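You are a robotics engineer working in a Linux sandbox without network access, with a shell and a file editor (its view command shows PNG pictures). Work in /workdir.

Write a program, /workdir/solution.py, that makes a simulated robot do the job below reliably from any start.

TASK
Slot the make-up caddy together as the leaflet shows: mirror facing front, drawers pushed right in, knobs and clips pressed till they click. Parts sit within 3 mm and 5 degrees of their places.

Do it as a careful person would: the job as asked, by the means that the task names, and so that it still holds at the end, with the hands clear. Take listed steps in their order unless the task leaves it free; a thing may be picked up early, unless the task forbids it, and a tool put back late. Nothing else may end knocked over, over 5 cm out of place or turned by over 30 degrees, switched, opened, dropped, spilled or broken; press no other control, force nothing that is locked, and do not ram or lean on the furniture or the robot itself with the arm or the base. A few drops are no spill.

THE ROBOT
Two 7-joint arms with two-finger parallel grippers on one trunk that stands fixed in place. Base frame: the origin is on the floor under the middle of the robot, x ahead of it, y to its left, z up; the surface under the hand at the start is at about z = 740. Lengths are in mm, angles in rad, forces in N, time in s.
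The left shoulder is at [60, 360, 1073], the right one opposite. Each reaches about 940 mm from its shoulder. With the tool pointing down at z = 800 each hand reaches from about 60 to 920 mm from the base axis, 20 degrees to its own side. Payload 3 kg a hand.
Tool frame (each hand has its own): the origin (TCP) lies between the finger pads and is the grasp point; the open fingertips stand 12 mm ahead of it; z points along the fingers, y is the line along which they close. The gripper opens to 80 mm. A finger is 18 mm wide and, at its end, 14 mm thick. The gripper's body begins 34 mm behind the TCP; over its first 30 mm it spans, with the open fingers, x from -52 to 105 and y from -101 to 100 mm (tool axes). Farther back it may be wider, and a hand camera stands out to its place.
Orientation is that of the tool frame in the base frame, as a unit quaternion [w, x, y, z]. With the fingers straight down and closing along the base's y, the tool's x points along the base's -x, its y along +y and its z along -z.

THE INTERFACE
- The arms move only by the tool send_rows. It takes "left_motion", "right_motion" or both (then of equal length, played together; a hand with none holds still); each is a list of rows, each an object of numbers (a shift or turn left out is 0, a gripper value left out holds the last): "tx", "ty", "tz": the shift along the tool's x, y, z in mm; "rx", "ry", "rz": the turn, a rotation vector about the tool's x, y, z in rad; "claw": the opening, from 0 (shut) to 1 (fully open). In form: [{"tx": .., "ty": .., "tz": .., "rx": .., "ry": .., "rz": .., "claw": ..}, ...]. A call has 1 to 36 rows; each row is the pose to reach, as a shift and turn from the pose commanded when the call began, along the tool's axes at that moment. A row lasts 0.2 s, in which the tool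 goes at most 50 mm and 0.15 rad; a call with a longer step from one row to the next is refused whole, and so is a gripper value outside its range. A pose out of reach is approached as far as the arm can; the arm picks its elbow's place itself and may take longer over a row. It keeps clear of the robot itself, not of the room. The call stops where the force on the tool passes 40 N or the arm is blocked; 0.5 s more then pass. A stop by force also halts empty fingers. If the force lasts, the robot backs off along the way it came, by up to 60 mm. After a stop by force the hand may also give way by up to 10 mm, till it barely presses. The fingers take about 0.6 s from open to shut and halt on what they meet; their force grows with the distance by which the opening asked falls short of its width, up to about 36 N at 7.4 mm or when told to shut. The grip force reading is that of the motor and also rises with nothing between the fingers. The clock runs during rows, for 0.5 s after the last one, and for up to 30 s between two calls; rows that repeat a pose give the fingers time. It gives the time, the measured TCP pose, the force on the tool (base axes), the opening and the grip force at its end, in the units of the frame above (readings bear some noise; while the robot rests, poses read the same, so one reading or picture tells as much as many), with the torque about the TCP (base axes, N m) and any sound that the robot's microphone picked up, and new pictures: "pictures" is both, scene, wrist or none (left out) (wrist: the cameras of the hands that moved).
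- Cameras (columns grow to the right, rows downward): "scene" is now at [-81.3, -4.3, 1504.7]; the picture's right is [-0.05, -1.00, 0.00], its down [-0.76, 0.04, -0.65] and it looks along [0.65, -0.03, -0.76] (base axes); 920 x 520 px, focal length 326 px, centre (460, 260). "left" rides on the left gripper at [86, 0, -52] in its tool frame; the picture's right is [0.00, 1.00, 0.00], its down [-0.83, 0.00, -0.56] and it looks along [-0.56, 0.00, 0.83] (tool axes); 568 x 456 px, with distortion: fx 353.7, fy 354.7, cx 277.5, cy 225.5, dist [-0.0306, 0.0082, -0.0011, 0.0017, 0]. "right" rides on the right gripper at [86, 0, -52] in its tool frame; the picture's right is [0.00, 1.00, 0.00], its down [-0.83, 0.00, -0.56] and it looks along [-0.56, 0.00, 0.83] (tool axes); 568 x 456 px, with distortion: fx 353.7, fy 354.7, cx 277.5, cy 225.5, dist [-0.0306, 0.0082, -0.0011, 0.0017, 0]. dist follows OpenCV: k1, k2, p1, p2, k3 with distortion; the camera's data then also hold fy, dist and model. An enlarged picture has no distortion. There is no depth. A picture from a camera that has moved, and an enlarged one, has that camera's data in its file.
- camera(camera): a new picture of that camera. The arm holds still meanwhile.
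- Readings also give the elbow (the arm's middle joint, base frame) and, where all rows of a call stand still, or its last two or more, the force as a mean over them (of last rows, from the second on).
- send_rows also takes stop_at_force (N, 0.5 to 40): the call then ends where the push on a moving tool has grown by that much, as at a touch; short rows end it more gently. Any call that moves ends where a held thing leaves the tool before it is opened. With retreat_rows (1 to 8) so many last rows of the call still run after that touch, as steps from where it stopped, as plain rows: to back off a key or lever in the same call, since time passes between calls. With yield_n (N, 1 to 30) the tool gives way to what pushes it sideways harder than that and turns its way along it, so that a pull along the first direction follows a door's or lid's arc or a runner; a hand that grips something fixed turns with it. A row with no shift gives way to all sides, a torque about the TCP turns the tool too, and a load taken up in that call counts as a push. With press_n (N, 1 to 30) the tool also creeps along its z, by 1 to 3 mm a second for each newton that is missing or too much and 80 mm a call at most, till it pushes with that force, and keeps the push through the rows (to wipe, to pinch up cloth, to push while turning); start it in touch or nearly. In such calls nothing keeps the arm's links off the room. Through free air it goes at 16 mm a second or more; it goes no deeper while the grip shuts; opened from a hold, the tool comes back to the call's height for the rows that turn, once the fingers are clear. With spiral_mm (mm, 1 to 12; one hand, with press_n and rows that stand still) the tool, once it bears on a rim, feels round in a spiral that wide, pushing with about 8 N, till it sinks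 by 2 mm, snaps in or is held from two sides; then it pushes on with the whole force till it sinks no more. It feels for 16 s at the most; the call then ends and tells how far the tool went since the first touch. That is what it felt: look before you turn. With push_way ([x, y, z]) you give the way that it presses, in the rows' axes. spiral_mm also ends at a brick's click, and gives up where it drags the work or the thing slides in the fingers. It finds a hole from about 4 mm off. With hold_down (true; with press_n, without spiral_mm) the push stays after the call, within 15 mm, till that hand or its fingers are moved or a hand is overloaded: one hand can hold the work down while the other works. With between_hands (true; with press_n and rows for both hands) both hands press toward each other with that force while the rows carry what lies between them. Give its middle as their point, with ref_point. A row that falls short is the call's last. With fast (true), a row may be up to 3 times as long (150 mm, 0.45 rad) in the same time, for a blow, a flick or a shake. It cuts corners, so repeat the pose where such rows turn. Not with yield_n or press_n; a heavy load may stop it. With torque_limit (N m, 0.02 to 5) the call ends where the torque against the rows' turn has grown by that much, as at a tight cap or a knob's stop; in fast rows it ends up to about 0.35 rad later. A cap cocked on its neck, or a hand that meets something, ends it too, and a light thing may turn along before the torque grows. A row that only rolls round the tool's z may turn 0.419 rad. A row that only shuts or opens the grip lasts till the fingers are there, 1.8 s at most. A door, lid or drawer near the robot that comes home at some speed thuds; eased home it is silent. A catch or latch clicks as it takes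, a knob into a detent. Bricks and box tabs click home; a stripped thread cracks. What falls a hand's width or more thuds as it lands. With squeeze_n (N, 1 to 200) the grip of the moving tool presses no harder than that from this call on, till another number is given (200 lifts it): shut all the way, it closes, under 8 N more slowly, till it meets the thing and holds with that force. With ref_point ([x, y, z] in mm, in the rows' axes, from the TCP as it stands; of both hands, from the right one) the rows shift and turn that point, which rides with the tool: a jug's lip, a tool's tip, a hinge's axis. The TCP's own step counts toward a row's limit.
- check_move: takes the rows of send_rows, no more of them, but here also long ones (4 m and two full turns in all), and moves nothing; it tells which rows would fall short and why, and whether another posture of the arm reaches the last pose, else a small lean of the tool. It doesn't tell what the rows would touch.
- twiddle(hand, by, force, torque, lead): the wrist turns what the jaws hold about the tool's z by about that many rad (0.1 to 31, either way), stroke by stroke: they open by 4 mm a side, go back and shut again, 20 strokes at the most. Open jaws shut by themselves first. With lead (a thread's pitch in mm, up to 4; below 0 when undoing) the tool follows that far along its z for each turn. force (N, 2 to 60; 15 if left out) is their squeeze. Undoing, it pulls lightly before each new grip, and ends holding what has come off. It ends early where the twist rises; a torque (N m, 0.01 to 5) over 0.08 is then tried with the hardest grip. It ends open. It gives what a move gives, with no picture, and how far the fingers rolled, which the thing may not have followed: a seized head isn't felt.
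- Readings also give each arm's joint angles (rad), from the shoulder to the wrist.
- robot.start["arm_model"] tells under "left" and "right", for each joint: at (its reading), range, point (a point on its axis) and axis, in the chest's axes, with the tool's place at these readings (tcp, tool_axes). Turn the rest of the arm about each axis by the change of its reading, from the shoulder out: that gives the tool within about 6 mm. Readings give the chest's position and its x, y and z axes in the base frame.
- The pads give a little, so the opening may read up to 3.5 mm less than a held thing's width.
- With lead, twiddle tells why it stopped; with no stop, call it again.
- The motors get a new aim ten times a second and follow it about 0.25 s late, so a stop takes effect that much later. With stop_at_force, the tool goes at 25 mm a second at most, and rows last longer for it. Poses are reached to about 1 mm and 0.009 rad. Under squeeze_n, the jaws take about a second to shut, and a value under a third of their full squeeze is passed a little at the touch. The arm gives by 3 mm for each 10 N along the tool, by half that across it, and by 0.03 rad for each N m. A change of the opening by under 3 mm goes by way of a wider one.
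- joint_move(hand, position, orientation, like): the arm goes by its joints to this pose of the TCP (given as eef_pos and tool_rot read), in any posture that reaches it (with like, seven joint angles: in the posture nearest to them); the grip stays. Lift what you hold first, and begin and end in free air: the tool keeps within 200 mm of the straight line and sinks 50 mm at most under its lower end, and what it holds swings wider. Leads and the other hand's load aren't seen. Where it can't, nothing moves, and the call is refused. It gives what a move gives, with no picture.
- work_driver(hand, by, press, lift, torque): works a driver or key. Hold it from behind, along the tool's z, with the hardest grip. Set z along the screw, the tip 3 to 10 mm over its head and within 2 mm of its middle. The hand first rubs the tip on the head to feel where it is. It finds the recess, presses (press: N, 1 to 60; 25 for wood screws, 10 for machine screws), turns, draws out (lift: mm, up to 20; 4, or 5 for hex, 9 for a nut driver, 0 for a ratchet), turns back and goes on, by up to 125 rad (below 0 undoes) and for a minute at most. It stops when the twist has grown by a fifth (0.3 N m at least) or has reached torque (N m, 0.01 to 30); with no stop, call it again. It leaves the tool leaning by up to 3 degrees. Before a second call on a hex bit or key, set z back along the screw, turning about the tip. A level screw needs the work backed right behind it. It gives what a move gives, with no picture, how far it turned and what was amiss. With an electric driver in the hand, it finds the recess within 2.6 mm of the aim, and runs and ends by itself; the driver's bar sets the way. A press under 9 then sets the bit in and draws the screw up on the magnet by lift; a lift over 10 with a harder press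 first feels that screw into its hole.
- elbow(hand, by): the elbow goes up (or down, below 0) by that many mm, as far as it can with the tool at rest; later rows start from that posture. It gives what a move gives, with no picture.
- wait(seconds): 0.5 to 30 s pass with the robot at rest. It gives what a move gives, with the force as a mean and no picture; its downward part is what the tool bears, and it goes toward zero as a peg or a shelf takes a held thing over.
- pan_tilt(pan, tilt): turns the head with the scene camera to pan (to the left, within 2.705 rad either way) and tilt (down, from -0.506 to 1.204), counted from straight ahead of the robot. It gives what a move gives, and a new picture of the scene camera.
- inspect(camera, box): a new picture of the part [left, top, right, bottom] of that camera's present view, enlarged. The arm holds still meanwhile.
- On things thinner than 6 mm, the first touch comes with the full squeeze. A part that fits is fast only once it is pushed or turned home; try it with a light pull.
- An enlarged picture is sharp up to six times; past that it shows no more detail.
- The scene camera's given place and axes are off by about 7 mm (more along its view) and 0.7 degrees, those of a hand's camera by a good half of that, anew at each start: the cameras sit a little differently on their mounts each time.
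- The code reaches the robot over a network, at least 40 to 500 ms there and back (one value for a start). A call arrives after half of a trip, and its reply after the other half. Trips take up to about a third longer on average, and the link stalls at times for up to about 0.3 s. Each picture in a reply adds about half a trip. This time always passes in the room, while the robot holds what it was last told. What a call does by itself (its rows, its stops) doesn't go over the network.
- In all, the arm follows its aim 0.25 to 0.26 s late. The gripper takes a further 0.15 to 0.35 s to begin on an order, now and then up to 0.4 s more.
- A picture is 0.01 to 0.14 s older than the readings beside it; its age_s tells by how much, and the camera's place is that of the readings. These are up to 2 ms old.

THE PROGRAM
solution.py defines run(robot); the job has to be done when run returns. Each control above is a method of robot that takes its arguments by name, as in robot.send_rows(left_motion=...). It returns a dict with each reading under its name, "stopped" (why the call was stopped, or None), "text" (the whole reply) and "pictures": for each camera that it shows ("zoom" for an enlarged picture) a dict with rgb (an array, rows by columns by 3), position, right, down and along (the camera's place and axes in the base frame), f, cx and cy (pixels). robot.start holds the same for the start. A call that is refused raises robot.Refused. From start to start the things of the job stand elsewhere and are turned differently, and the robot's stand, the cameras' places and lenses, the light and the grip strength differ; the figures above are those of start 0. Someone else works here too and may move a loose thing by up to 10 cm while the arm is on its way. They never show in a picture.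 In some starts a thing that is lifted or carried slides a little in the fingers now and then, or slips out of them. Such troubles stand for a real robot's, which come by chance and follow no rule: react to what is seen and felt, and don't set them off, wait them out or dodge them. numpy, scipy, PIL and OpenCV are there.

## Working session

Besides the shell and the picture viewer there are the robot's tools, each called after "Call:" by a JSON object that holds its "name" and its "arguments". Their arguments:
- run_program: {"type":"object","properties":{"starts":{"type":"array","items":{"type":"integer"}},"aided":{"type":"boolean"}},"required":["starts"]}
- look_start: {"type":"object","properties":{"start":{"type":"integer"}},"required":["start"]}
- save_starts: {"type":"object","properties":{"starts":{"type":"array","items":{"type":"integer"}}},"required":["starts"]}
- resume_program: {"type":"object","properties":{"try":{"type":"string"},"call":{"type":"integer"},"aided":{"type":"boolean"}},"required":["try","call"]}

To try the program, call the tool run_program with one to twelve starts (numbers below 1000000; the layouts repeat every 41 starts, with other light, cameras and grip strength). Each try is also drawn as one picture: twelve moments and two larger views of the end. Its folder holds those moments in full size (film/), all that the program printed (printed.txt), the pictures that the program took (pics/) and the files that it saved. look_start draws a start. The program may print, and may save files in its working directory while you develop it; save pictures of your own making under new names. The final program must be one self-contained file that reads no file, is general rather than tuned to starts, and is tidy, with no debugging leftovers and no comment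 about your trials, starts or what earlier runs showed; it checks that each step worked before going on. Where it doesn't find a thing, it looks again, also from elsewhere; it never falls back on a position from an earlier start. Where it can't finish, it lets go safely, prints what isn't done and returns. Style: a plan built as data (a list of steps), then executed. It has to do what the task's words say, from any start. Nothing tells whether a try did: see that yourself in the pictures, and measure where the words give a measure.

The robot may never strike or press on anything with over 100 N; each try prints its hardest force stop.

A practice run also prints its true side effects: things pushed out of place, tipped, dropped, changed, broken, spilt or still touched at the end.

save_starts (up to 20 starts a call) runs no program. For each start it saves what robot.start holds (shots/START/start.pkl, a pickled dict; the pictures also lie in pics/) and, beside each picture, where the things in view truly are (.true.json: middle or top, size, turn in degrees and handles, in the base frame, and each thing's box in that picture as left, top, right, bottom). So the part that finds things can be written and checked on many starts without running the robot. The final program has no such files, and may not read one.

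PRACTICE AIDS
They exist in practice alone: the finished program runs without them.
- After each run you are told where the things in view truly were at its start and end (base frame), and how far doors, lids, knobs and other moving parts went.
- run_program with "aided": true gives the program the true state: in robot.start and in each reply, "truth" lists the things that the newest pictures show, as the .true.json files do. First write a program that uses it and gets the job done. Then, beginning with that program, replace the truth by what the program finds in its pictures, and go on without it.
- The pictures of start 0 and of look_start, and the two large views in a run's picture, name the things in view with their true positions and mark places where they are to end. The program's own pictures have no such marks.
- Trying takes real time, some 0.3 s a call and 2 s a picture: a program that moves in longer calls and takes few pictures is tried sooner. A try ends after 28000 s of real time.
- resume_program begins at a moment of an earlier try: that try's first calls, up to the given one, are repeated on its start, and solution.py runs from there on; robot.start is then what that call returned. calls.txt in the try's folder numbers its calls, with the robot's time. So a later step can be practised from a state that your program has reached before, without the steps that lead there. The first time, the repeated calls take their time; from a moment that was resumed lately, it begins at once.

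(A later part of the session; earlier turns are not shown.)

```bash
cd /workdir; cat src/70_skills.py src/90_plan.py
```

```text
# ---------------------------------------------------------------------- taking a part

@dataclass
class Grasp:
    pose: np.ndarray        # of the tool, in the part's frame
    width: float
    opening: float          # of the fingers as they come and go
    cost: float
    turn: float             # about the part's z; the part is the same when turned by that
    lean: float             # how far a board tips in its rack as the fingers shut

    def seat(self, part):
        """The part's pose as this grasp takes it."""
        foot = part.shape.low[2] + 8
        return part.pose @ frame(z=foot, rx=self.lean) @ frame(z=-foot, rz=self.turn)


def grips(spots, tilts, width=5., yaw=0., back=0., spare=12., turns=(0,), leans=(0,)):
    """Grasps from above at the spots, closing along the part's y turned by yaw, tilted about that line and drawn
    back along the fingers. Earlier spots and tilts are preferred."""
    return [Grasp(backed(frame(*spot, ry=tilt, rz=yaw) @ frame(ry=180, rz=spin), back),
                  width, width + spare + 2.5 * abs(lean), .15 * (i + j) + .3 * abs(lean), turn, lean)
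            for (i, spot), (j, tilt), spin, turn, lean
            in itertools.product(enumerate(spots), enumerate(tilts), (0, 180), turns, leans)]


def touches(spots, tilts, yaw=0.):
    """Like grips, but with the shut fingers' tips on the spots."""
    return grips(spots, tilts, width=0, yaw=yaw, back=13, spare=0)


def best_grasp(bench, hand, part, grasps, later, along=()):
    """The merit of the grasp that leaves most room and suits the arm best, and that grasp.
    It has to suit the part's later poses too; along are the bodies that move along to there."""
    taking = np.array([[backed(g.seat(part) @ g.pose, d) for d in (70, 25, 0)] for g in grasps])
    using = np.array([[pose @ g.pose for pose in later] + [backed(later[-1] @ g.pose, 30)] for g in grasps])
    poses = np.concatenate([taking, using], 1)
    legs = [poses] if np.allclose(later[0], part.pose) else [taking, using]
    joints, awkward = (np.concatenate(results, 1) for results in zip(*map(hand.arm.follow, legs)))
    bounds = -np.array([g.cost for g in grasps]) - .8 * awkward.max(1)
    stages = (slice(0, 3), bench.obstacles(hand, [part])), (slice(3, None), bench.obstacles(hand, [part, *along]))
    best = -np.inf, None
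    for k in np.argsort(-bounds):
        if bounds[k] <= best[0]:
            break
        room = 5
        for stage, obstacles in stages:
            if room > .7:
                room = min(room, *hand.clearance(poses[k, stage], joints[k, stage], obstacles, 5, grasps[k].opening))
        if room > .7:
            best = max(best, (bounds[k] - (5 - room) ** 2 / 3, grasps[k]), key=lambda rated: rated[0])
    return best


def recheck(bench, part, views):
    """Fits a part that stands in a rack or on the table to new pictures, and tells whether it is still there."""
    if part.parent:
        fit([Guess(bench.riders(part.parent), (2, 2, .7, .1, .1, .3))], views, bench.scene)
        guess = Guess([part], (1, .6, .4, 1, .3, .4), part.pose)
    else:
        guess = Guess([part], (3, 3, 1, 2, 2, 3))
    return fit([guess], views, bench.scene) > .55


def grip(bench, hand, part, grasps, later, along=()):
    """Grips the part in a way that also suits its later poses."""
    for _ in range(4):
        grasp = best_grasp(bench, hand, part, grasps, later, along)[1]
        if not grasp:
            raise Trouble(f'there is no room to grip the {part.name}')
        before = part.middle
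        bench.travel(hand, backed(grasp.seat(part) @ grasp.pose, 70))
        hand.spread(max(grasp.opening, 50))
        if not recheck(bench, part, [hand.picture(padded(part.points, 15))]):
            bench.locate([part], part.middle)
            continue
        if np.linalg.norm(part.middle - before) > 6:
            continue
        goal = grasp.seat(part) @ grasp.pose
        hand.spread(grasp.opening)
        hand.line(backed(goal, 22))
        if hand.line(goal, pace=4, stop_at_force=8):
            hand.spread(0)
            if abs(hand.opening + .5 - grasp.width) < 2:
                part.parent, part.local = hand, inv(grasp.pose)
                hand.load, hand.grasp = part, grasp
                return
            hand.spread(grasp.opening)
        hand.line(backed(goal, 60), pace=8)
    raise Trouble(f'the {part.name} could not be gripped')


def take(bench, hand, part, grasps, later):
    """Grips the part and lifts it clear."""
    grip(bench, hand, part, grasps, later)
    up = part.pose[:3, 2] if hand.grasp.lean else np.array([0, 0, 1.])
    hand.line(shifted(hand.aimed, 28 * up), pace=4, stop_at_force=15)


def let_go(hand, onto):
    part, hand.load = hand.load, None
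    part.ride_on(onto)
    hand.spread(hand.grasp.opening)
    hand.line(backed(hand.aimed, 25), pace=5)
    hand.line(backed(hand.aimed, 45))


# ---------------------------------------------------------------------- setting a part in

IN_HAND = np.array([2, .3, 2, .4, 2, .4])       # how a part may be off between the pads, along the tool's axes
ON_TABLE = np.array([1.5, 1.5, .4, .05, .05, .6])
IN_PLACE = np.array([.5, .5, .4, .7, .7, .3])


@dataclass
class Job:
    """How one part gets to its place. Offsets are (x, y, z and turns) from home, in the caddy's frame."""
    part: str
    hand: str
    home: np.ndarray
    grasps: list
    approach: list          # offsets on the way to the last one, at which the part is lined up
    entry: tuple = ()       # offsets from there on to where it is let go, if that is not home
    mates: tuple = ()       # the parts it has to meet, if not just the base
    way: tuple = (0, 0, -1)
    force: float = 8.
    pushes: tuple = ()      # how the fingertips can push it home
    backstop: tuple = ()    # how the other hand backs the back board meanwhile
    clicks: bool = False

    def pose(self, offset):
        """The part's pose in the caddy's frame at that offset."""
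        return frame(*(self.home[:3, 3] + offset[:3]), *offset[3:]) @ frame(*-self.home[:3, 3]) @ self.home

    @property
    def last(self):
        return self.entry[-1] if self.entry else (0, 0, 0)


def sight(bench, hand, job, views):
    """Fits the held part and the caddy to the views. Returns the frame that the part has to be brought to."""
    part, base = hand.load, bench['base']
    mates = [bench[name] for name in job.mates]
    caddy = bench.riders(base)
    held, whole = Guess([part], IN_HAND, hand.pose), Guess(caddy, ON_TABLE)
    fit([held, whole], views, bench.scene)
    if held.support < .55 or whole.support < .55:
        held, whole = Guess([part], IN_HAND * [3, 1, 3, 1, 3, 1], hand.pose), Guess(caddy, ON_TABLE * [6, 6, 1, 1, 1, 6])
        fit([held, whole], views, bench.scene)
    if held.support < .45:
        raise Trouble(f'the {part.name} is not seen in the hand')
    if whole.support < .45:
        raise Trouble('the caddy is not where it was')
    if not mates:
        return base.pose
    refine([Guess([part], IN_HAND / 2, hand.pose), Guess([b for b in caddy if b not in mates], ON_TABLE / 2)]
           + [Guess([mate], IN_PLACE, base.pose @ frame(*mate.home[:3, 3])) for mate in mates], views, bench.scene)
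    offsets = []
    for mate in mates:
        nearest = mate.shape.skin[part.shape.nearness(place(inv(part.pose) @ mate.pose, mate.shape.skin), 200).argmin()]
        offsets.append(place(mate.pose, nearest) - place(base.pose @ mate.home, nearest))
    return shifted(base.pose, np.mean(offsets, 0))


def post_observer(bench, hand, points, poses):
    """Brings the other hand's camera to where it sees the points across this hand's line of sight."""
    joints = hand.arm.follow(np.array([[hand.pose, *poses]]), hand.joints[None])[0][0, 1:]
    avoid = [body for pose, posture in zip(poses, joints) for body in hand.bodies(pose, posture)]
    middle = points.mean(0)
    own = unit((hand.pose @ hand.camera.mount)[:3, 3] - middle)

    def across(eye):
        return .8 * np.linalg.norm(np.cross(unit(eye - middle), own)) + .3 * abs(unit(eye - middle) @ hand.pose[:3, 1])

    pose = bench.vantage(hand.other, points, slopes=(22, 35, 48), distances=(290, 380), avoid=avoid, merit=across)
    if pose is None:
        raise Trouble('there is no place to watch from')
    if gap(pose, hand.other.pose)[0] > 5:
        bench.travel(hand.other, pose)
    hand.other.spread(FULL_OPENING)


def both_views(bench, hand, part):
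    points = padded(np.vstack([part.points, bench['base'].points]), 8)
    return [hand.picture(points), hand.other.picture(points)]


def reach_for(bench, hand, part, touching, way, later):
    """Brings the shut fingers to 12 mm short of the part, and returns their pose in its frame."""
    touch = best_grasp(bench, hand, part, touching, [part.pose, later])[1]
    if not touch:
        raise Trouble(f'there is no room to push on the {part.name}')
    start = shifted(part.pose @ touch.pose, -12 * way)
    bench.travel(hand, backed(start, 40))
    hand.spread(0)
    hand.line(start, pace=10)
    return touch.pose


def draw_back(hand, way):
    hand.line(shifted(hand.pose, -10 * way), pace=4)
    hand.line(backed(hand.aimed, 60))


def set_in(bench, hand, job):
    """Brings the held part to where it is let go."""
    part, target = hand.load, bench['base'].pose

    def tool(offset):
        return target @ job.pose(offset) @ inv(part.local)

    lined_up = job.approach[-1]
    bench.travel(hand, tool(job.approach[0]))
    for attempt in range(4):
        watched = np.vstack([place(target @ job.pose(offset), thinned(part.shape.skin, 200))
                             for offset in (lined_up, job.last)])
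        post_observer(bench, hand, watched, [hand.pose, tool(lined_up), tool(job.last), backed(tool(job.last), 70)])
        if not attempt and len(job.approach) > 1:
            target = sight(bench, hand, job, both_views(bench, hand, part))
            hand.line(*map(tool, job.approach), pace=5, stop_at_force=6)
        target = sight(bench, hand, job, both_views(bench, hand, part))
        way, back_board = target[:3, :3] @ job.way, bench['back board']
        if job.backstop:
            touch = reach_for(bench, hand.other, back_board, job.backstop, -way, back_board.pose)
            hand.other.line(back_board.pose @ touch, pace=2, stop_at_force=3)
        hand.trim(tool(lined_up))
        beyond = 0 if any(job.last) else job.force * (.5 if job.backstop else .3)
        passed = [hand.aimed]
        for pose in (*map(tool, job.entry[:-1]), shifted(tool(job.last), beyond * way)):
            if not hand.line(pose, pace=2, stop_at_force=job.force):
                break
            passed.append(pose)
        missing = (tool(job.last) - hand.pose)[:3, 3]
        arrived = np.linalg.norm(missing - way * min(missing @ way, 0)) < 2.5
        if arrived:
            hand.ease()
        else:
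            hand.line(*passed[:len(job.entry) or 1][::-1], pace=4)
        if job.backstop:
            draw_back(hand.other, -way)
        if arrived:
            return
    raise Trouble(f'the {part.name} does not go in')


def push_home(bench, hand, job):
    """Pushes a part the rest of its way with the fingertips."""
    part, caddy = bench[job.part], bench['base'].pose
    way = caddy[:3, :3] @ job.way
    home = shifted(part.pose, way * ((caddy @ job.home - part.pose)[:3, 3] @ way))
    touch = reach_for(bench, hand, part, job.pushes, way, home)
    hand.line(shifted(home @ touch, (1 + .3 * job.force) * way), pace=2, stop_at_force=job.force)
    part.pose = home
    draw_back(hand, way)
    hand.spread(FULL_OPENING)


def misplacement(bench, hand, part):
    """How far (mm, degrees) a part in the caddy is from its home, by new pictures."""
    rest = [body for body in bench.riders(bench['base']) if body is not part]
    views = both_views(bench, hand, part)
    fit([Guess(rest + [part], ON_TABLE)], views, bench.scene)
    guess = Guess([part], (1.5, 1.5, 2, 1.5, 1.5, 1.5))
    fit([guess, Guess(rest, ON_TABLE / 3)], views, bench.scene)
    middle = frame(*part.shape.middle)
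    return gap(part.home @ middle, part.local @ middle) if guess.support > .5 else (np.inf, np.inf)


def choose_twin(bench, hand, job, later):
    """Of loose parts that are alike, the one that is best to take gets the job's name."""
    part = bench[job.part]
    twins = [body for body in bench.scene if body.shape is part.shape and not body.parent]
    if part in twins and len(twins) > 1:
        best = max(twins, key=lambda twin: best_grasp(bench, hand, twin, job.grasps, later)[0]
                   - .02 * np.linalg.norm(twin.middle - later[0][:3, 3]))
        part.local, best.local = best.local, part.local


def mount(bench, job):
    """Fetches a part, sets it in and checks it."""
    hand, part, base = getattr(bench, job.hand), bench[job.part], bench['base']
    part.home = job.home
    later = [base.pose @ job.pose(offset) for offset in (*job.approach, *job.entry, job.last)]
    choose_twin(bench, hand, job, later)
    take(bench, hand, part, job.grasps, later)
    with hand.reserved():
        set_in(bench, hand, job)
        let_go(hand, base)
        hand.spread(FULL_OPENING)
        if job.backstop:
            post_observer(bench, hand, part.points, [hand.pose])
    for _ in range(3):
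        distance, angle = misplacement(bench, hand, part)
        print(f'{part.name}: {distance:.1f} mm and {angle:.1f} degrees from its place')
        if distance < 2 and angle < 3:
            return
        if job.pushes and np.isfinite(distance):
            push_home(bench, hand, job)
    raise Trouble(f'the {part.name} does not sit right')


# ---------------------------------------------------------------------- turning the caddy

WORK_SPOT = np.array([470., -20.])      # where both hands get at the caddy well, its front to the right
BASE_RIM = BASE.skin[BASE.skin[:, 2] == -4]


def choose_site(bench):
    """The free place nearest to the work spot, with room for the drawers in front of it."""
    base = bench['base']
    sites = twist([(x, y, base.pose[2, 3], 0, 0, 0) for x in range(380, 520, 10) for y in range(-200, 100, 10)])
    others = [body for body in bench.scene if body not in bench.riders(base)]
    lane = np.array([(x, y, 2) for x in range(-50, 51, 10) for y in range(-180, -64, 10)])
    cost = (np.linalg.norm(sites[:, :2, 3] - WORK_SPOT, axis=1) + 8 * (25 - room_for(BASE_RIM, sites, others, 25))
            + .5 * (20 - room_for(lane, sites, others, 20))
            + 2 * (70 - room_for(BASE_RIM, sites, [bench['cup']], 70)))
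    return sites[cost.argmin()]


def sliding_way(bench, site):
    """Poses of the base on a short and free way over the table to the site."""
    base, dice = bench['base'], np.random.default_rng(0)
    others = [body for body in bench.scene if body not in bench.riders(base)]
    start, end = np.r_[base.pose[:2, 3], heading(base.pose)], np.r_[site[:2, 3], 0]
    ways = []
    for count in range(400):
        end[2] = count % 2 * np.sign(start[2]) * 360
        stops = [start + f * (end - start) + np.r_[dice.normal(size=2) * count / 6, 0]
                 for f in np.sort(dice.choice([0, dice.random(), 1], 2))]
        corners = np.array([start, *stops, end])
        lengths = np.linalg.norm(np.diff(corners, axis=0) * [1, 1, 2.4], axis=1)
        steps = np.vstack([np.linspace(a, b, int(n / 12) + 2)[1:] for a, b, n in zip(corners, corners[1:], lengths)])
        poses = twist(np.c_[steps[:, :2], np.tile([site[2, 3], 0, 0], (len(steps), 1)), steps[:, 2]])
        room = room_for(BASE_RIM, np.array([base.pose, *poses]), others, 25)
        wanted = np.minimum(room[0] + 3 * np.arange(len(room)), min(room[-1], 20))
        if bench.work_area(poses[:, :3, 3] - [130, 0, 0]).all():
            ways.append((lengths.sum() + 150 * np.maximum(wanted - room, 0).max(), poses))
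    if not ways:
        raise Trouble('there is no way to slide the base')
    return min(ways, key=lambda way: way[0])[1]


def turn_caddy(bench, handle, grasps):
    """Slides the base to its site by a wall that stands in it, with as many grips as the wrist needs."""
    base, handle, site = bench['base'], bench[handle], choose_site(bench)
    for _ in range(5):
        distance, angle = gap(base.pose, site)
        if distance < 8 and angle < 3:
            return
        whole_way, caddy = sliding_way(bench, site), bench.riders(base)
        for share, hand in itertools.product((1, .6, .3), (bench.left, bench.right)):
            way = whole_way[:int(np.ceil(share * len(whole_way)))]
            later = [handle.pose, *thinned(way, 12) @ handle.local]
            if best_grasp(bench, hand, handle, grasps, later, caddy)[1]:
                break
        bench.park(hand.other)
        grip(bench, hand, handle, grasps, later, caddy)
        held = inv(base.pose) @ hand.aimed
        hand.line(*(way @ held), pace=5, stop_at_force=15)
        base.pose = levelled(hand.pose @ inv(held), base.pose[2, 3])
        let_go(hand, base)
        view = bench.look(hand, base.points, distances=(300,))
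        if not view or fit([Guess(caddy, ON_TABLE * [3, 3, 1, 1, 1, 4])], [view], bench.scene) < .55:
            bench.locate([base], base.middle)
    raise Trouble('the base could not be turned to its site')


# ---------------------------------------------------------------------- the plan

SIDES = {'right': 1, 'left': -1}
POST_WALLS, SIDE_WALLS = ('right post wall', 'left post wall'), ('right side wall', 'left side wall')
POST_GRASPS = grips([(20, 0, 150)], (0, 10, -10))
LEANS = (0, 3, -3, 6, -6)


def post_wall_job(side):
    return Job(f'{side} post wall', 'left', frame(48.5 * SIDES[side], rz=90), POST_GRASPS,
               [(0, 0, 110), (0, 0, 12)], pushes=touches([(20, 0, 160.5)], (0,), yaw=90))


def side_wall_job(side):
    return Job(f'{side} side wall', 'left', frame(113.5 * SIDES[side], rz=90),
               grips([(38, 0, 75), (47, 0, 75)], (30, 20)),
               [(0, 0, 110), (0, 0, 12)], pushes=touches([(40, 0, 84)], (30, 20)))


def back_board_job():
    return Job('back board', 'right', frame(y=47),
               grips([(x, 0, 80) for x in (0, 12, -12, 85, -85)], (0, 15, -15, 30, -30), turns=(0, 180), leans=LEANS),
               [(0, 0, 180), (0, 0, 93)], mates=POST_WALLS + SIDE_WALLS, force=12,
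               pushes=touches([(12, 0, 84), (-12, 0, 84)], (0,)))


def pocket_front_job(side):
    out = SIDES[side]
    return Job(f'{side} pocket front', 'left', frame(87.5 * out, -46, rz=90 - 90 * out), grips([(10.5, 0, 48)], (0,)),
               [(3 * out, 0, 110), (3 * out, 0, 55)], [(.3 * out, 0, 55), (0, 0, 4.5)], (f'{side} side wall',),
               pushes=touches([(11, 0, 44)], (0,)))


def divider_job(side):
    out = SIDES[side]
    return Job(f'{side} divider', 'left', frame(87.5 * out, rz=90 - 90 * out), grips([(1.5, 0, 64)], (20,)),
               [(3 * out, 0, 175), (3 * out, 0, 73)], [(.3 * out, 0, 73), (0, 0, 0)], (f'{side} side wall',),
               pushes=touches([(0, 0, 64)], (20,)))


def shelf_job():
    return Job('shelf', 'right', frame(0, -3.5, 42.5),
               grips([(-20.5, -34.75, 8)], (3,), 25.5, turns=(0, 180)), [(0, -42, 78, 0, 20)],
               [(0, -42, 24, 0, 20), (0, -42, 20), (0, -42, 0), (0, -36, 0)], POST_WALLS, (0, 1, 0), 5,
               touches([(0, -47.5, 2.5)], (-60, -50), yaw=90))


def window_board_job():
    return Job('window board', 'right', frame(0, -7, 88.5), grips([(0, -39.9, 9)], (0, 10, -10), 21.75),
               [(0, 0, 100, 0, 20), (0, 0, 31, 0, 20), (0, 0, 28), (0, 0, 11)], mates=POST_WALLS,
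               pushes=touches([(0, -39.9, 5)], (0,)))


def drawer_job(which, floor):
    return Job(f'{which} drawer', 'right', frame(0, -5.5, floor),
               grips([(x, -27, 33) for x in (43.25, -43.25)], (-30, -20, -38), 3.5, yaw=90),
               [(0, -125, 30), (0, -114, 2)], [(0, -105, 1), (0, -104, -.3), (0, -42, -.3)], POST_WALLS, (0, 1, 0), 4,
               touches([(0, -50, 24)], (-50, -40, -60), yaw=90))


def knob_job(which, floor):
    level = floor + 18.5
    return Job(f'{which} knob', 'right', frame(0, -55.5, level, rx=90),
               grips([(0, 0, 11.75)], (45, 35, 55), 14, yaw=90, back=7, turns=range(0, 360, 15))
               + grips([(0, 0, 11.75)], (85, 66), 14, yaw=90, back=9, turns=(90, 270)),
               [(0, -40, 0), (0, -14, 0)], mates=(f'{which} drawer',), way=(0, 1, 0), force=20,
               backstop=touches([(0, 2.5, level)], (50, 40, 60), yaw=90), clicks=True)


def mirror_job():
    return Job('mirror', 'left', frame(0, 20, 111.5), grips([(0, 0, 69)], (0, 15, -15), 6, leans=LEANS),
               [(0, 0, 70), (0, 0, 28)], mates=POST_WALLS, force=5, pushes=touches([(0, 0, 74)], (0,)))


def clip_job(side):
    return Job(f'{side} clip', 'right', frame(48.5 * SIDES[side], 20, 150.5, rz=90),
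               grips([(0, 0, 15.5)], (0, 15, -15, 30, -30), 24, yaw=90, turns=(0, 180)),
               [(0, 0, 50), (0, 0, 16)], mates=(f'{side} post wall',), force=20,
               pushes=touches([(0, -4 * SIDES[side], 12.7)], (0,), yaw=90), clicks=True)


def cup_job():
    return Job('cup', 'left', frame(-81, 23.5), grips([(-7, 0, 100.5)], (-25, -35), 38, turns=(0, 180)),
               [(-5, 0, 180), (-3, 0, 95)], force=5)


PLAN = [
    ('find the parts', survey),
    ('right post wall', mount, post_wall_job('right')),
    ('turn the base to the hands', turn_caddy, 'right post wall', POST_GRASPS),
    ('left post wall', mount, post_wall_job('left')),
    ('right side wall', mount, side_wall_job('right')),
    ('left side wall', mount, side_wall_job('left')),
    ('back board', mount, back_board_job()),
    ('right pocket front', mount, pocket_front_job('right')),
    ('left pocket front', mount, pocket_front_job('left')),
    ('right divider', mount, divider_job('right')),
    ('left divider', mount, divider_job('left')),
    ('shelf', mount, shelf_job()),
    ('window board', mount, window_board_job()),
    ('lower drawer', mount, drawer_job('lower', 0)),
    ('upper drawer', mount, drawer_job('upper', 47.5)),
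    ('lower knob', mount, knob_job('lower', 0)),
    ('upper knob', mount, knob_job('upper', 47.5)),
    ('mirror', mount, mirror_job()),
    ('right clip', mount, clip_job('right')),
    ('left clip', mount, clip_job('left')),
    ('cup', mount, cup_job()),
]


def run(robot):
    bench = Bench(robot)
    for index, (_, action, *arguments) in enumerate(PLAN):
        try:
            action(bench, *arguments)
        except Trouble as trouble:
            print(f'Stopped: {trouble}.')
            print('Not done: ' + '; '.join(step[0] for step in PLAN[index:]) + '.')
            return
    print('The caddy is assembled.')
```

```bash
cd /workdir; cat dev/build.py dev/wrap.py dev/dry.py dev/t10.py dev/lib.py
```

```text
import glob,sys,argparse,zlib,base64,pickle
a=argparse.ArgumentParser(); a.add_argument('--final',action='store_true'); a.add_argument('--resume'); a.add_argument('--stop',type=int); a.add_argument('--hook'); a=a.parse_args()
s=''.join(open(f).read() for f in sorted(glob.glob('/workdir/src/[0-9]*.py')))
if not a.final:
    s+=open('/workdir/dev/wrap.py').read()
    if a.resume:
        r,k=a.resume.split(':'); raw=open(glob.glob(f'/workdir/runs/{r}*/state{int(k):02d}.pkl')[0],'rb').read()
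        s+=f'RESUME = {base64.b64encode(zlib.compress(raw))!r}\n'; print('resume at call',pickle.loads(raw)['calls'])
    if a.stop: s+=f'STOP = {a.stop}\n'
    if a.hook: s+=open(f'/workdir/dev/{a.hook}').read()+'\nHOOK = hook\n'
compile(s,'solution.py','exec'); open('/workdir/solution.py','w').write(s); print(s.count('\n'),'lines')


# ===== development wrapper =====
import pickle, time, traceback, copy, base64, zlib, sys
np.set_printoptions(precision=2, suppress=True, linewidth=170)
class Dev:
    n = 0; calls = 0; clock = 0.; truth = {}; f = None; quiet = 0; bench = None; t0 = time.time(); keep = True
def log(*a):
    if Dev.f is None: Dev.f = open('log.txt', 'w')
    print(*a, file=Dev.f, flush=True)
def say(*a): log(*a); print(*a)
def overlay(view, bodies, scene):
    im = np.clip(view.rgb[..., ::-1] * 1.2, 0, 255).astype(np.uint8); k = 1.5
    im = cv2.resize(im, None, fx=k, fy=k, interpolation=cv2.INTER_CUBIC)
    P, D = view.edges_of(bodies, scene) if bodies else ([], [])
    if len(P):
        px, d, n = view.across(P, D); off, cl = view.nearest_edge(px, n, 1.5)
        ok = (cl > .3) & (abs(off) < 2.5 * np.hypot(.4, .15 * view.focal / d))
        for p, o in zip(px, ok): cv2.circle(im, tuple(np.int32(((p + .5) * k - .5) * 16)), 14, (0, 255, 0) if o else (0, 0, 255), -1, cv2.LINE_AA, 4)
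    return np.ascontiguousarray(im[::-1, ::-1]) if view.pose[2, 1] > 0 else im
SHAPES = {id(v): k for k, v in list(globals().items()) if isinstance(v, Shape)}
SHAPES.update({id(r[1]): f'RACKS[{i}][1]' for i, r in enumerate(RACKS)})
def pack(b): return (b.name, SHAPES.get(id(b.shape)) or ((b.shape.solids[0].centres, b.shape.solids[0].radii) if isinstance(b.shape.solids[0], Balls) else None), b.pose)
def packview(v): return dict(png=cv2.imencode('.webp', v.rgb, [cv2.IMWRITE_WEBP_QUALITY, 97])[1], f=v.focal, c=v.centre, pose=v.pose, screens=[pack(b) for b in v.screens], cast=v.cast)
_init = View.__init__
def _vinit(self, picture, pose, screens=(), cast=(0, 0)): _init(self, picture, pose, screens, cast); self.cast = cast
View.__init__ = _vinit
_fit, _find = fit, find
def fit(guesses, views, scene):
    Dev.n += 1; tag = f'f{Dev.n:03d}'
    pickle.dump(dict(views=[packview(v) for v in views], scene=[pack(b) for b in scene], guesses=[([pack(b) for b in g.bodies], g.spread, g.anchor) for g in guesses]), open(tag + '.pkl', 'wb'))
    t = time.time(); r = _fit(guesses, views, scene)
    log(f'  {tag} {time.time() - t:.1f}s', *[f'| {g.bodies[0].name} {g.step} sup {g.support:.2f} n {g.seen}' for g in guesses])
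    ims = [overlay(v, sum((g.bodies for g in guesses), []), scene) for v in views]
    cv2.imwrite(tag + '.jpg', np.hstack([cv2.resize(i, (i.shape[1] * 684 // i.shape[0], 684)) for i in ims]), [1, 88])
    return r
def find(group, view, others, level, inside):
    Dev.n += 1; tag = f'f{Dev.n:03d}'
    pickle.dump(dict(views=[packview(view)], scene=[pack(b) for b in others], find=(group[0].name, SHAPES[id(group[0].shape)]), level=level, racks=Dev.bench.racks), open(tag + '.pkl', 'wb'))
    t = time.time(); q, pose = _find(group, view, others, level, inside)
    log(f'  {tag} {time.time() - t:.1f}s find {group[0].name} q {q:.2f}', None if pose is None else untwist(pose))
    b = [] if pose is None else [Body('x', group[0].shape, pose)]
    cv2.imwrite(tag + '.jpg', overlay(view, b, b + others), [1, 88])
    return q, pose
class Tap:
    def __init__(s, robot): s._r = robot; s.start = robot.start; s.Refused = robot.Refused
    def __getattr__(s, name):
        def call(**kw):
            r = getattr(s._r, name)(**kw); Dev.calls += 1
            tr = r.get('truth'); tr = tr.get('things') if isinstance(tr, dict) else tr
            if tr: Dev.truth = tr
            if 'clock' in r: Dev.clock = r['clock']
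            h = kw.get('hand') or ('left' if 'left_motion' in kw else 'right' if 'right_motion' in kw else None)
            if h:
                rows = kw.get(h + '_motion') or [{}]; opt = {k: v for k, v in kw.items() if not k.endswith('_motion') and k not in ('hand', 'position', 'orientation', 'like')}
                last = np.array([rows[-1].get(k, 0) for k in ('tx', 'ty', 'tz')])
                extra = [l for l in r['text'].split('\n') if (':' not in l[:22] or 'ound' in l) and 'joints allow' not in l]
                log(f'#{Dev.calls} {Dev.clock:.1f} {h[0]} {name[:5]} n{len(rows)} {last.round(1)}', rows[-1].get('claw', ''), opt or '', '->', np.array(r[h + '_eef_pos']), 'F', np.array(r[h + '_wrist_force']), 'T', np.array(r[h + '_torque']), 'w', r[h + '_grip_width'], ('STOP ' + r['stopped']) if r['stopped'] else '', ' '.join(extra)[:300])
            return r
        return call
_binit = Bench.__init__
def _bench(self, robot): _binit(self, robot); Dev.bench = self
Bench.__init__ = _bench
_ls = least_squares
def least_squares(*a, **k):
    r = _ls(*a, **k); log('  ls', r.x, 'rms', np.std(r.fun[:-18]) * .4); return r
def state_of(b):
    par = lambda p: None if p is None else p.name
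    return dict(things=[(n, SHAPES[id(t.shape)], t.local, par(t.parent)) for n, t in b.things.items()], homes={n: t.home for n, t in b.things.items()}, racks=b.racks, calls=Dev.calls,
                cams={c.name: (c.mount, c.cast, c.focal, c.centre, c.size) for c in (b.left.camera, b.right.camera, b.head)},
                loads={h.name: h.load and h.load.name for h in (b.left, b.right)}, arms={h.name: h.arm.__dict__ for h in (b.left, b.right)})
def restore(b, st):
    hands = {'left': b.left, 'right': b.right}
    b.things = {n: Body(n, eval(s), l) for n, s, l, p in st['things']}
    for n, s, l, p in st['things']: b[n].parent = hands.get(p) or b.things.get(p); b[n].home = st['homes'][n]
    set_racks(b, st['racks'])
    b.head = Camera.__new__(Camera); b.head.name, b.head.robot = 'scene', b.robot
    for c in (b.left.camera, b.right.camera, b.head): c.mount, c.cast, c.focal, c.centre, c.size = st['cams'][c.name]
    for n, h in hands.items(): h.load = b.things.get(st['loads'][n])
    Dev.calls = st['calls']
_rate = best_grasp
def best_grasp(bench, hand, part, *a):
    t = time.time(); m, g = _rate(bench, hand, part, *a); log(f'  grasp {time.time() - t:.1f}s {m:.1f}', hand.name, part.name, g and f'{g.pose[:3, 3]} z {g.pose[:3, 2]} x {g.pose[:3, 0]} turn {g.turn} lean {g.lean}'); return m, g
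_mis = misplacement
def misplacement(bench, hand, part):
    r = _mis(bench, hand, part); log('  PLACED', part.name, untwist(frame(*-part.home[:3, 3]) @ part.local @ inv(part.home) @ frame(*part.home[:3, 3])), np.array(r)); return r
_sight = sight
def sight(bench, hand, job, views):
    r = _sight(bench, hand, job, views); log('  sight: mates off', untwist(inv(bench['base'].pose) @ r)[:3], 'in hand', untwist(hand.load.local @ hand.grasp.pose)); return r
RESUME = None; STOP = None; HOOK = None
_run = run
def run(robot):
    if RESUME:
        st = pickle.loads(zlib.decompress(base64.b64decode(RESUME))); start = dict(robot.start)
        start.update(arm_model=st['arm_model'], pictures={h: dict(position=[0, 0, 0], along=[0, 0, 1], down=[0, 1, 0], f=1, cx=0, cy=0, rgb=np.zeros((2, 2, 3))) for h in ('left', 'right')})
        if 'left_eef_pos' not in start: start.update({k: v for k, v in robot.wait(seconds=.5).items() if k != 'pictures'})
        tap = Tap(robot); tap.start = start
    else: tap = Tap(robot)
    def wrapped(k, label, action):
        def go(bench, *a):
            if RESUME and k == st['k']: restore(bench, st)
            if k:
                pickle.dump(dict(state_of(bench), k=k, arm_model=tap.start['arm_model']), open(f'state{k:02d}.pkl', 'wb'))
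            log(f'== step {k} {label} calls {Dev.calls} clock {Dev.clock:.0f} real {time.time() - Dev.t0:.0f}')
            try: return action(bench, *a)
            except Trouble as e: log('TROUBLE', e); raise
        return go
    PLAN[:] = [(s[0], wrapped(k, s[0], s[1]), *s[2:]) for k, s in enumerate(PLAN)][st['k'] if RESUME else 0:STOP]
    if HOOK: PLAN.append(('hook', wrapped(STOP or 99, 'hook', HOOK)))
    try: _run(tap)
    except Exception: say(traceback.format_exc())
    log(f'end clock {Dev.clock:.0f} real {time.time() - Dev.t0:.0f} calls {Dev.calls}')
    b = Dev.bench
    for t in b.scene: log(t.name, getattr(t.parent, 'name', None), untwist(t.local))
"""kinematic dry run with perfect perception: python dev/dry.py starts..."""
import sys,os
os.environ['OMP_NUM_THREADS']=os.environ['OPENBLAS_NUM_THREADS']='1'
exec(open('/workdir/dev/lib.py').read())
import traceback,builtins
V='-v' in sys.argv
class Fake:
    class Refused(Exception): pass
    def __init__(s,start):
        s.start=start; s.state={k:v for k,v in start.items() if k not in('pictures',)}; s.n=0; s.worst={}
    def put(s,h,pose,q):
        s.state[h+'_eef_pos']=pose[:3,3]; s.state[h+'_tool_rot']=np.roll(Rotation.from_matrix(pose[:3,:3]).as_quat(),1); s.state[h+'_joint angles']=q
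    def reply(s): s.n+=1; return dict(s.state,stopped=None,text='click',sound='click')
    def joint_move(s,hand,position,orientation,like):
        s.put(hand,read_pose(position,orientation),like); return s.reply()
    def wait(s,seconds): return s.reply()
    def send_rows(s,**k):
        for h in('left','right'):
            rows=k.get(h+'_motion')
            if not rows: continue
            H=getattr(B,h); P=H.pose@twist([[r.get(a,0)*f for a,f in zip(('tx','ty','tz','rx','ry','rz'),[1]*3+[180/np.pi]*3)] for r in rows])
            (q,),(aw,)=H.arm.follow(np.array([[H.pose,*P]]),H.joints[None]); q,aw=q[1:],aw[1:]
            if np.isinf(aw).any() or abs(np.diff(np.r_[H.joints[None],q],axis=0)).max()>1.2: note(f'{h} rows infeasible at {P[-1][:3,3]} jump {abs(np.diff(np.r_[H.joints[None],q],axis=0)).max(0)}')
            if 'tx' in rows[0]:
                c=H.clearance(P,q,H.other.bodies(),20).min()
                if c<10: note(f'{h} near other arm {c:.0f}')
                load,H.load=H.load,None
                for b in B.scene+B.surroundings:
                    if b is load or (s.label=='turn the base to the hands' and load): continue
                    c=H.clearance(P,q,[b],3).min()
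                    if c<.5 and not(H.opening<1): note(f'{h} hand touches {b.name} {c:.1f}')
                H.load=load
            s.put(h,P[-1],q[-1])
            if 'claw' in rows[-1]:
                w=rows[-1]['claw']*80
                if w==0 and GR[0] and GR[0].width and sys._getframe(4).f_code.co_name=='grip': w=GR[0].width-.5
                s.state[h+'_grip_width']=w
        return s.reply()
def note(m):
    if (R.label,m[:28]) not in NOTES: NOTES.add((R.label,m[:28])); builtins.print('   !',R.label,':',m)
GR=[None]; _bg=best_grasp
def best_grasp(bench,hand,part,*a):
    t=time.time(); m,g=_bg(bench,hand,part,*a); GR[0]=g
    if V or (g and m<-5 and sys._getframe(1).f_code.co_name=='grip'): builtins.print(f'     {hand.name} {part.name} {m:.1f} {time.time()-t:.1f}s',g and f'{g.pose[:3,3]} z {g.pose[:3,2]} x {g.pose[:3,0]} turn {g.turn} lean {g.lean}')
    if (not g or m<-4.5) and W and sys._getframe(1).f_code.co_name!='turn_caddy' and '<' not in sys._getframe(1).f_code.co_name: why(bench,hand,part,*a)
    return m,g
W='-w' in sys.argv
def why(bench,hand,part,grasps,later,along=()):
    out=[]
    for g in grasps[:200]:
        poses=np.array([backed(g.seat(part)@g.pose,d) for d in(70,25,0)]+[p@g.pose for p in later]+[backed(later[-1]@g.pose,30)])
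        q,aw=[np.concatenate(r,1)[0] for r in zip(*map(hand.arm.follow,[poses[None,:3],poses[None,3:]]))]; bad=[]
        for b in bench.obstacles(hand,[part]):
            c=hand.clearance(poses,q,[b],5,g.opening)
            if c.min()<2.5: bad.append((round(c.min(),1),b.name,int(c.argmin())))
        out.append((np.isinf(aw).sum()*3-min([b[0] for b in bad]+[3]),f'        {g.pose[:3,3]} z {g.pose[:3,2]} x {g.pose[:3,0]} t{g.turn} l{g.lean} inf {np.flatnonzero(np.isinf(aw))} '+' '.join(f'{n}@{k}:{c:.1f}' for c,n,k in sorted(bad)[:4])))
    builtins.print('      why',part.name); [builtins.print(o[1]) for o in sorted(out)[:4]]
def fit(gs,views,scene):
    for g in gs: g.support=1.
    return 1.
refine=fit
Hand.picture=lambda s,p: 1
if not V: print=lambda *a: None
def fake_survey(bench,n):
    dice=np.random.default_rng(n)
    t=json.load(open(f'/workdir/shots/{n%30}/pics/000_scene.true.json')); t=t['things'] if isinstance(t,dict) else t
    get=lambda name:[x for x in t if x['name']==name]
    for h in(bench.left,bench.right): h.line(raised(h.pose,max(1070-h.pose[2,3],1))); bench.park(h)
    for name,shape,_,parts in RACKS:
        bench.things[name]=Body(name,shape); bench.things.update({p:Body(p,f,pose,bench[name]) for p,f,pose in parts})
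    set_racks(bench,frame(*get('long back board')[0]['centre'][:2],740))
    bench.things.update({name:Body(name,shape) for name,shape in {**LARGE_THINGS,**SMALL_THINGS}.items()})
    at=lambda x,z,d=0: frame(*x['centre'][:2],z,rz=x['yaw']+d)
    bench['base'].pose=at(get('caddy base')[0],752,0)
    if n>=30: bench['base'].pose=bench['base'].pose@frame(rz=180)
    for nm,x in zip(('lower drawer','upper drawer'),get('small drawer')): bench[nm].pose=at(x,740)
    bench['cup'].pose=at(get('brush cup')[0],740); bench['shelf'].pose=at(get('drawer shelf')[0],756); bench['window board'].pose=at(get('window board')[0],756)
    bench['upper knob'].pose=bench.racks@frame(-45.5,-25,22); bench['lower knob'].pose=bench.racks@frame(-45.5,25,22)
    todo=[('left clip',frame()),('right clip',frame())]+[[],[('lower knob',frame(z=6.5,ry=88))],[('lower knob',frame(z=16,rx=180))]][n%3]
    for nm,rest in todo:
        bench[nm].local=None
        while 1:
            p=bench.racks@frame(dice.uniform(-200,-75),dice.uniform(-160,150),rz=dice.uniform(0,360))@rest
            if room_for(bench[nm].shape.skin,p[None],bench.scene,20)[0]>GAP: break
        bench[nm].pose=p
GAP=12
for st in PLAN:
    if st[1] is mount: st[2].force=.01
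_mis=misplacement; FIRST=set()
def misplacement(bench,hand,part):
    if (part.name,R) not in FIRST and '-p' in sys.argv and [st for st in PLAN if st[0]==part.name][0][2].pushes and 'drawer' not in part.name: FIRST.add((part.name,R)); part.local=raised(part.home,3)
    return _mis(bench,hand,part)
for n in [int(a) for a in sys.argv[1:] if a[0]!='-']:
    R=Fake(load(f'/workdir/shots/{n%30}/start.pkl')); R.label='survey'; NOTES=set(); B=Bench(R); t0=time.time(); fake_survey(B,n)
    builtins.print('== start',n)
    for label,action,*args in PLAN[1:]:
        R.label=label
        if V: builtins.print('  ',label,f'{time.time()-t0:.0f}s')
        try: action(B,*args)
        except Trouble as e:
            builtins.print('   TROUBLE',label,':',e)
            for h in(B.left,B.right): h.load=None; h.busy=False; R.put(h.name,B.parking(h),h.arm.solve(B.parking(h))[0][0]); h.read(R.state); h.aimed=h.pose
            if action is mount: B[args[0].part].parent=B['base']; B[args[0].part].local=args[0].home
    builtins.print('   site',untwist(B['base'].pose)[[0,1,5]],'calls',R.n,f'{time.time()-t0:.0f}s',flush=True)
exec(open('/workdir/dev/lib.py').read())
class R: start=load('shots/0/start.pkl')
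b=Bench(R); shapes={n:s for r in RACKS for n,s,_ in r[3]}|LARGE_THINGS|SMALL_THINGS
placed=[Body('base',BASE,frame()),Body('table',Shape(None,[block(-500,500,-500,500,-50,-12)],step=0),frame())]; items=[]
def free(P,op): return room_for(np.vstack([PALM_WITH_CAMERA.skin]+[place(f,FINGER.skin) for f in finger_poses(op)]),P,placed,5).min()>.7
for st in PLAN[1:]:
    if st[1] is not mount: continue
    j=st[2]; later=[j.pose(o) for o in (*j.approach,*j.entry,j.last)]
    gs=[g for g in j.grasps if g.turn==j.grasps[0].turn and not g.lean]
    if j.part=='back board': gs=[g for g in gs if abs(g.pose[0,3])>50]
    P=[np.array([p@g.pose for p in later]) for g in gs]; P=[p for p,g in zip(P,gs) if free(p,g.opening)]; items.append((j.part,j.hand,np.array(P)))
    for nm,gs,h,pose in (('push',j.pushes,j.hand,j.home),('stop',j.backstop,'left',frame(y=47))):
        P=[np.array([backed(pose@g.pose,d) for d in (50,0)]) for g in gs]; P=[p for p in P if free(p,0)]
        if gs and (nm=='stop' or 'drawer' in j.part or j.part=='shelf'): items.append((j.part+' '+nm,h,np.array(P)))
    placed.append(Body(j.part,shapes[j.part],j.home))
print([(n,len(P)) for n,h,P in items])
xs=(410,440,470,500,530); ys=(20,-30,-80,-130)
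for yaw in(-30,-15,0,15,30):
    S=np.array([frame(x,y,752,rz=yaw) for y in ys for x in xs]); res=[]
    for n,h,P in items:
        A=S[:,None,None]@P[None]; aw=getattr(b,h).arm.follow(A.reshape(-1,*P.shape[1:]))[1].max(1).reshape(len(S),-1).min(1); res.append(aw)
    res=np.array(res); print('yaw',yaw)
    for r in range(len(ys)): print('  y',ys[r],' | '.join(f'{xs[c]}:{res[:,r*len(xs)+c].max():4.1f} {items[res[:,r*len(xs)+c].argmax()][0][:14]:14s}' for c in range(len(xs))))
import glob,sys,pickle,time,json
import numpy as np,cv2
sys.path.insert(0,'/workdir/dev')
from mont import mont
for _f in sorted(glob.glob('/workdir/src/[0-9]*.py')):
    exec(compile(open(_f).read(),_f,'exec'))
def load(f): return pickle.load(open(f,'rb'))
def overlay(view,bodies,scene,scale=2,flip=True,gain=1.2):
    im=cv2.resize(np.clip(view.rgb[...,::-1]*gain,0,255).astype(np.uint8),None,fx=scale,fy=scale,interpolation=cv2.INTER_CUBIC)
    P,D=view.edges_of(bodies,scene)
    if len(P):
        px,d,n=view.across(P,D); off,cl=view.nearest_edge(px,n,1.5)
        ok=(cl>.3)&(abs(off)<2*np.hypot(.4,.15*view.focal/d))
        for p,o in zip(px,ok):
            cv2.circle(im,tuple(np.int32(((p+.5)*scale-.5)*16)),int(8*scale),(0,255,0) if o else (0,0,255),-1,cv2.LINE_AA,4)
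    return np.ascontiguousarray(im[::-1,::-1]) if flip and view.pose[2,1]>0 else im
def oldview(f,h,cal=True):
    import meas
    d=load('/workdir/runs/'+f+'.pkl'); p=meas.L0(f,h) if cal else d['pic']
    T=aim(p['position'],p['along'],p['down']); v=View(p,T); v.state=d['state']; v.extra=d['extra']; return v
def toolpose(st,h):
    T=np.eye(4); q=st[h+'_tool_rot']; T[:3,:3]=Rotation.from_quat([*q[1:],q[0]]).as_matrix(); T[:3,3]=st[h+'_eef_pos']; return T
np.set_printoptions(precision=2,suppress=True,linewidth=170)
def rectify(view,T,ur,vr,s=5,w=0,outline=None,gain=1.3,grid=10):
    """T: frame whose x,y span the plane"""
    u=np.arange(ur[0],ur[1],1/s); v=np.arange(vr[1],vr[0],-1/s)
    U,V=np.meshgrid(u,v); px=view.project(place(T,np.stack([U,V,U*0+w],-1)))[0].astype('f')
    im=np.clip(cv2.remap(np.ascontiguousarray(view.rgb[...,::-1]),px,None,cv2.INTER_CUBIC)*gain,0,255).astype(np.uint8)
    ov=im.copy()
    if grid:
        for a in np.arange(np.ceil(ur[0]/grid)*grid,ur[1],grid):
            c=int(round((a-ur[0])*s)); cv2.line(ov,(c,0),(c,im.shape[0]),(255,255,0),1); cv2.putText(im,f'{a:g}',(c+1,10),0,0.35,(0,255,255),1)
        for a in np.arange(np.ceil(vr[0]/grid)*grid,vr[1],grid):
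            c=int(round((vr[1]-a)*s)); cv2.line(ov,(0,c),(im.shape[1],c),(255,255,0),1); cv2.putText(im,f'{a:g}',(0,c-1),0,0.35,(0,255,255),1)
        im=cv2.addWeighted(im,.85,ov,.15,0)
    for loop in outline or []:
        p=np.c_[(loop[:,0]-ur[0])*s,(vr[1]-loop[:,1])*s]
        cv2.polylines(im,[np.int32(p*16)],True,(0,255,0),1,cv2.LINE_AA,4)
    return im
```

View /workdir/start0/pics/000_scene.png

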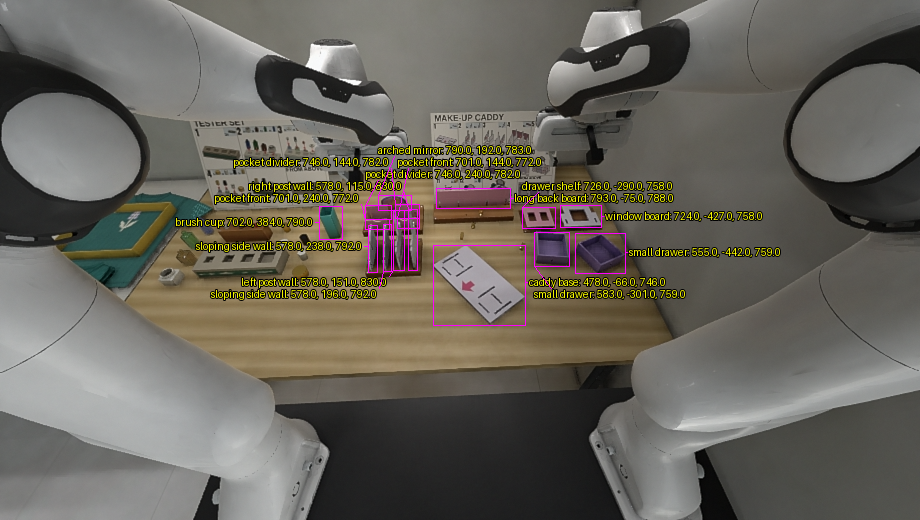

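```bash
cd /workdir; ls -t pics | head -30; ls runs/012_start0 | head -80; sed -i 's/for h,pose in XX//' dev/t10.py; python dev/build.py --resume 012:1 --stop 4; tail -30 runs/012_start0/log.txt
```

```text
m1.png
m2.png
leafm.png
calls.txt
f001.jpg
f001.pkl
f002.jpg
f002.pkl
f003.jpg
f003.pkl
f004.jpg
f004.pkl
f005.jpg
f005.pkl
f006.jpg
f006.pkl
f007.jpg
f007.pkl
f008.jpg
f008.pkl
f009.jpg
f009.pkl
f010.jpg
f010.pkl
f011.jpg
f011.pkl
f012.jpg
f012.pkl
f013.jpg
f013.pkl
f014.jpg
f014.pkl
f015.jpg
f015.pkl
f016.jpg
f016.pkl
f017.jpg
f017.pkl
f018.jpg
f018.pkl
f019.jpg
f019.pkl
f020.jpg
f020.pkl
f021.jpg
f021.pkl
f022.jpg
f022.pkl
f023.jpg
f023.pkl
f024.jpg
f024.pkl
f025.jpg
f025.pkl
f026.jpg
f026.pkl
f027.jpg
f027.pkl
film
film.png
log.txt
pics
printed.txt
solution.py
state01.pkl
resume at call 39
1863 lines
#66 139.5 l send_ n2 [-1.  -0.1  0.8]   -> [ 451.6 -111.8  913.8] F [-0.9  0.1 -0.8] T [-0.04 -0.02  0.  ] w 5.1  
#67 140.6 l send_ n2 [ 0.8 -0.5 -0.4]   -> [ 450.4 -111.9  913.9] F [ 0.   0.4 -0.1] T [-0.02  0.01  0.02] w 5.1  
#68 143.0 l send_ n8 [ 2.5  0.5 13.1]  {'stop_at_force': 8.0} -> [ 450.6 -111.7  902.2] F [-0.2 -0.6  2.9] T [ 0.13  0.05 -0.06] w 5.1  
#69 146.7 r joint n1 [0 0 0]   -> [ 340.1 -390.  1139.4] F [ 0.1 -0.3  0.1] T [ 0.02 -0.02  0.02] w 80.0  
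TROUBLE there is no way to slide the base
end clock 147 real 177 calls 69
wall rack None [577.64 174.7  740.08  -0.02   0.12   0.21]
right post wall left [  46.31    0.13  144.47   -0.04 -170.03    0.09]
left post wall wall rack [  0.  -21.   13.5  -0.    0.    0. ]
right side wall wall rack [ 0.  21.  13.5 -0.   0.   0. ]
left side wall wall rack [ 0.  63.  13.5 -0.   0.   0. ]
pocket rack None [746.1  192.24 739.96   0.     0.     0.03]
right pocket front pocket rack [-45.  -48.   13.5  -0.    0.  -90. ]
left pocket front pocket rack [-45.   48.   13.5  -0.   -0.   90. ]
right divider pocket rack [  0.  -48.   13.5  -0.    0.  -90. ]
left divider pocket rack [ 0.  48.  13.5 -0.  -0.  90. ]
mirror pocket rack [ 44.   0.   6.  -0.   0. -90.]
back rack None [771.26 -74.74 739.96   0.     0.     0.03]
back board back rack [ 22.   0.   6.  -0.   0. -90.]
stand None [ 726.43 -358.77  739.96    0.      0.      0.03]
base None [ 477.26  -65.86  751.78   -0.01    0.04 -143.32]
lower drawer None [ 583.83 -301.53  739.98    0.21   -0.16  -98.46]
upper drawer None [ 557.03 -443.05  739.73   -0.22   -0.31  -66.47]
cup None [706.58 386.18 739.6    0.55  -0.99   4.61]
shelf None [ 727.45 -290.15  755.83   -0.      0.14   89.82]
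window board None [ 725.29 -427.38  755.79   -0.02   -0.11  -90.19]
left clip None [ 606.26 -220.05  739.9     0.29    0.2   149.48]
right clip None [662.86 -32.04 740.19   0.32   0.15 169.56]
lower knob None [703.66 -71.65 756.25 179.92   1.67   0.23]
upper knob None [ 748.41 -100.53  761.79    0.27    0.18   -0.52]
```

Call:
{"name": "resume_program", "arguments": {"try": "012_start0", "call": 39, "aided": true}}

```text
start 0: the program ran to its end; ended at 215 s after 56 calls; force stops 0; side effects: kit post left is still touched; picture: runs/015_start0/film.png
truly, at the start (base frame, mm): caddy base middle [478.0, -66.0, 746.0], turned -143.0 degrees; sloping side wall middle [578.0, 238.0, 792.0], turned -90.0 degrees; left post wall middle [578.0, 151.0, 830.0], turned -90.0 degrees; sloping side wall middle [578.0, 196.0, 792.0], turned -90.0 degrees; right post wall middle [578.0, 115.0, 830.0], turned -90.0 degrees; pocket front middle [701.0, 240.0, 772.0], turned 90.0 degrees; pocket divider middle [746.0, 240.0, 782.0], turned 90.0 degrees; pocket front middle [701.0, 144.0, 772.0], turned -90.0 degrees; pocket divider middle [746.0, 144.0, 782.0], turned -90.0 degrees; arched mirror middle [790.0, 192.0, 783.0], turned -90.0 degrees; long back board middle [793.0, -75.0, 788.0], turned -90.0 degrees; drawer shelf middle [726.0, -290.0, 758.0], turned -90.0 degrees; window board middle [724.0, -427.0, 758.0], turned -90.0 degrees; small drawer middle [583.0, -301.0, 759.0], turned -99.0 degrees; small drawer middle [555.0, -442.0, 759.0], turned -67.0 degrees; brush cup middle [702.0, 384.0, 790.0], turned 4.0 degrees
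truly, at the end (base frame, mm): caddy base middle [471.0, -20.0, 746.0], turned -1.0 degrees; sloping side wall middle [578.0, 238.0, 792.0], turned -90.0 degrees; left post wall middle [425.0, -20.0, 939.0], turned 0.0 degrees; sloping side wall middle [578.0, 196.0, 792.0], turned -90.0 degrees; right post wall middle [517.0, -21.0, 828.0], turned -1.0 degrees; pocket front middle [701.0, 240.0, 772.0], turned 90.0 degrees; pocket divider middle [746.0, 240.0, 782.0], turned 90.0 degrees; pocket front middle [701.0, 144.0, 772.0], turned -90.0 degrees; pocket divider middle [746.0, 144.0, 782.0], turned -90.0 degrees; arched mirror middle [790.0, 192.0, 783.0], turned -90.0 degrees; long back board middle [793.0, -75.0, 788.0], turned -90.0 degrees; drawer shelf middle [726.0, -290.0, 758.0], turned -90.0 degrees; window board middle [724.0, -427.0, 758.0], turned -90.0 degrees; small drawer middle [583.0, -301.0, 759.0], turned -99.0 degrees; small drawer middle [555.0, -442.0, 759.0], turned -67.0 degrees; brush cup middle [702.0, 384.0, 790.0], turned 4.0 degrees
right post wall: 0.6 mm and 0.2 degrees from its place
Stopped: there is no free way for the right hand.
Not done: left post wall.
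```

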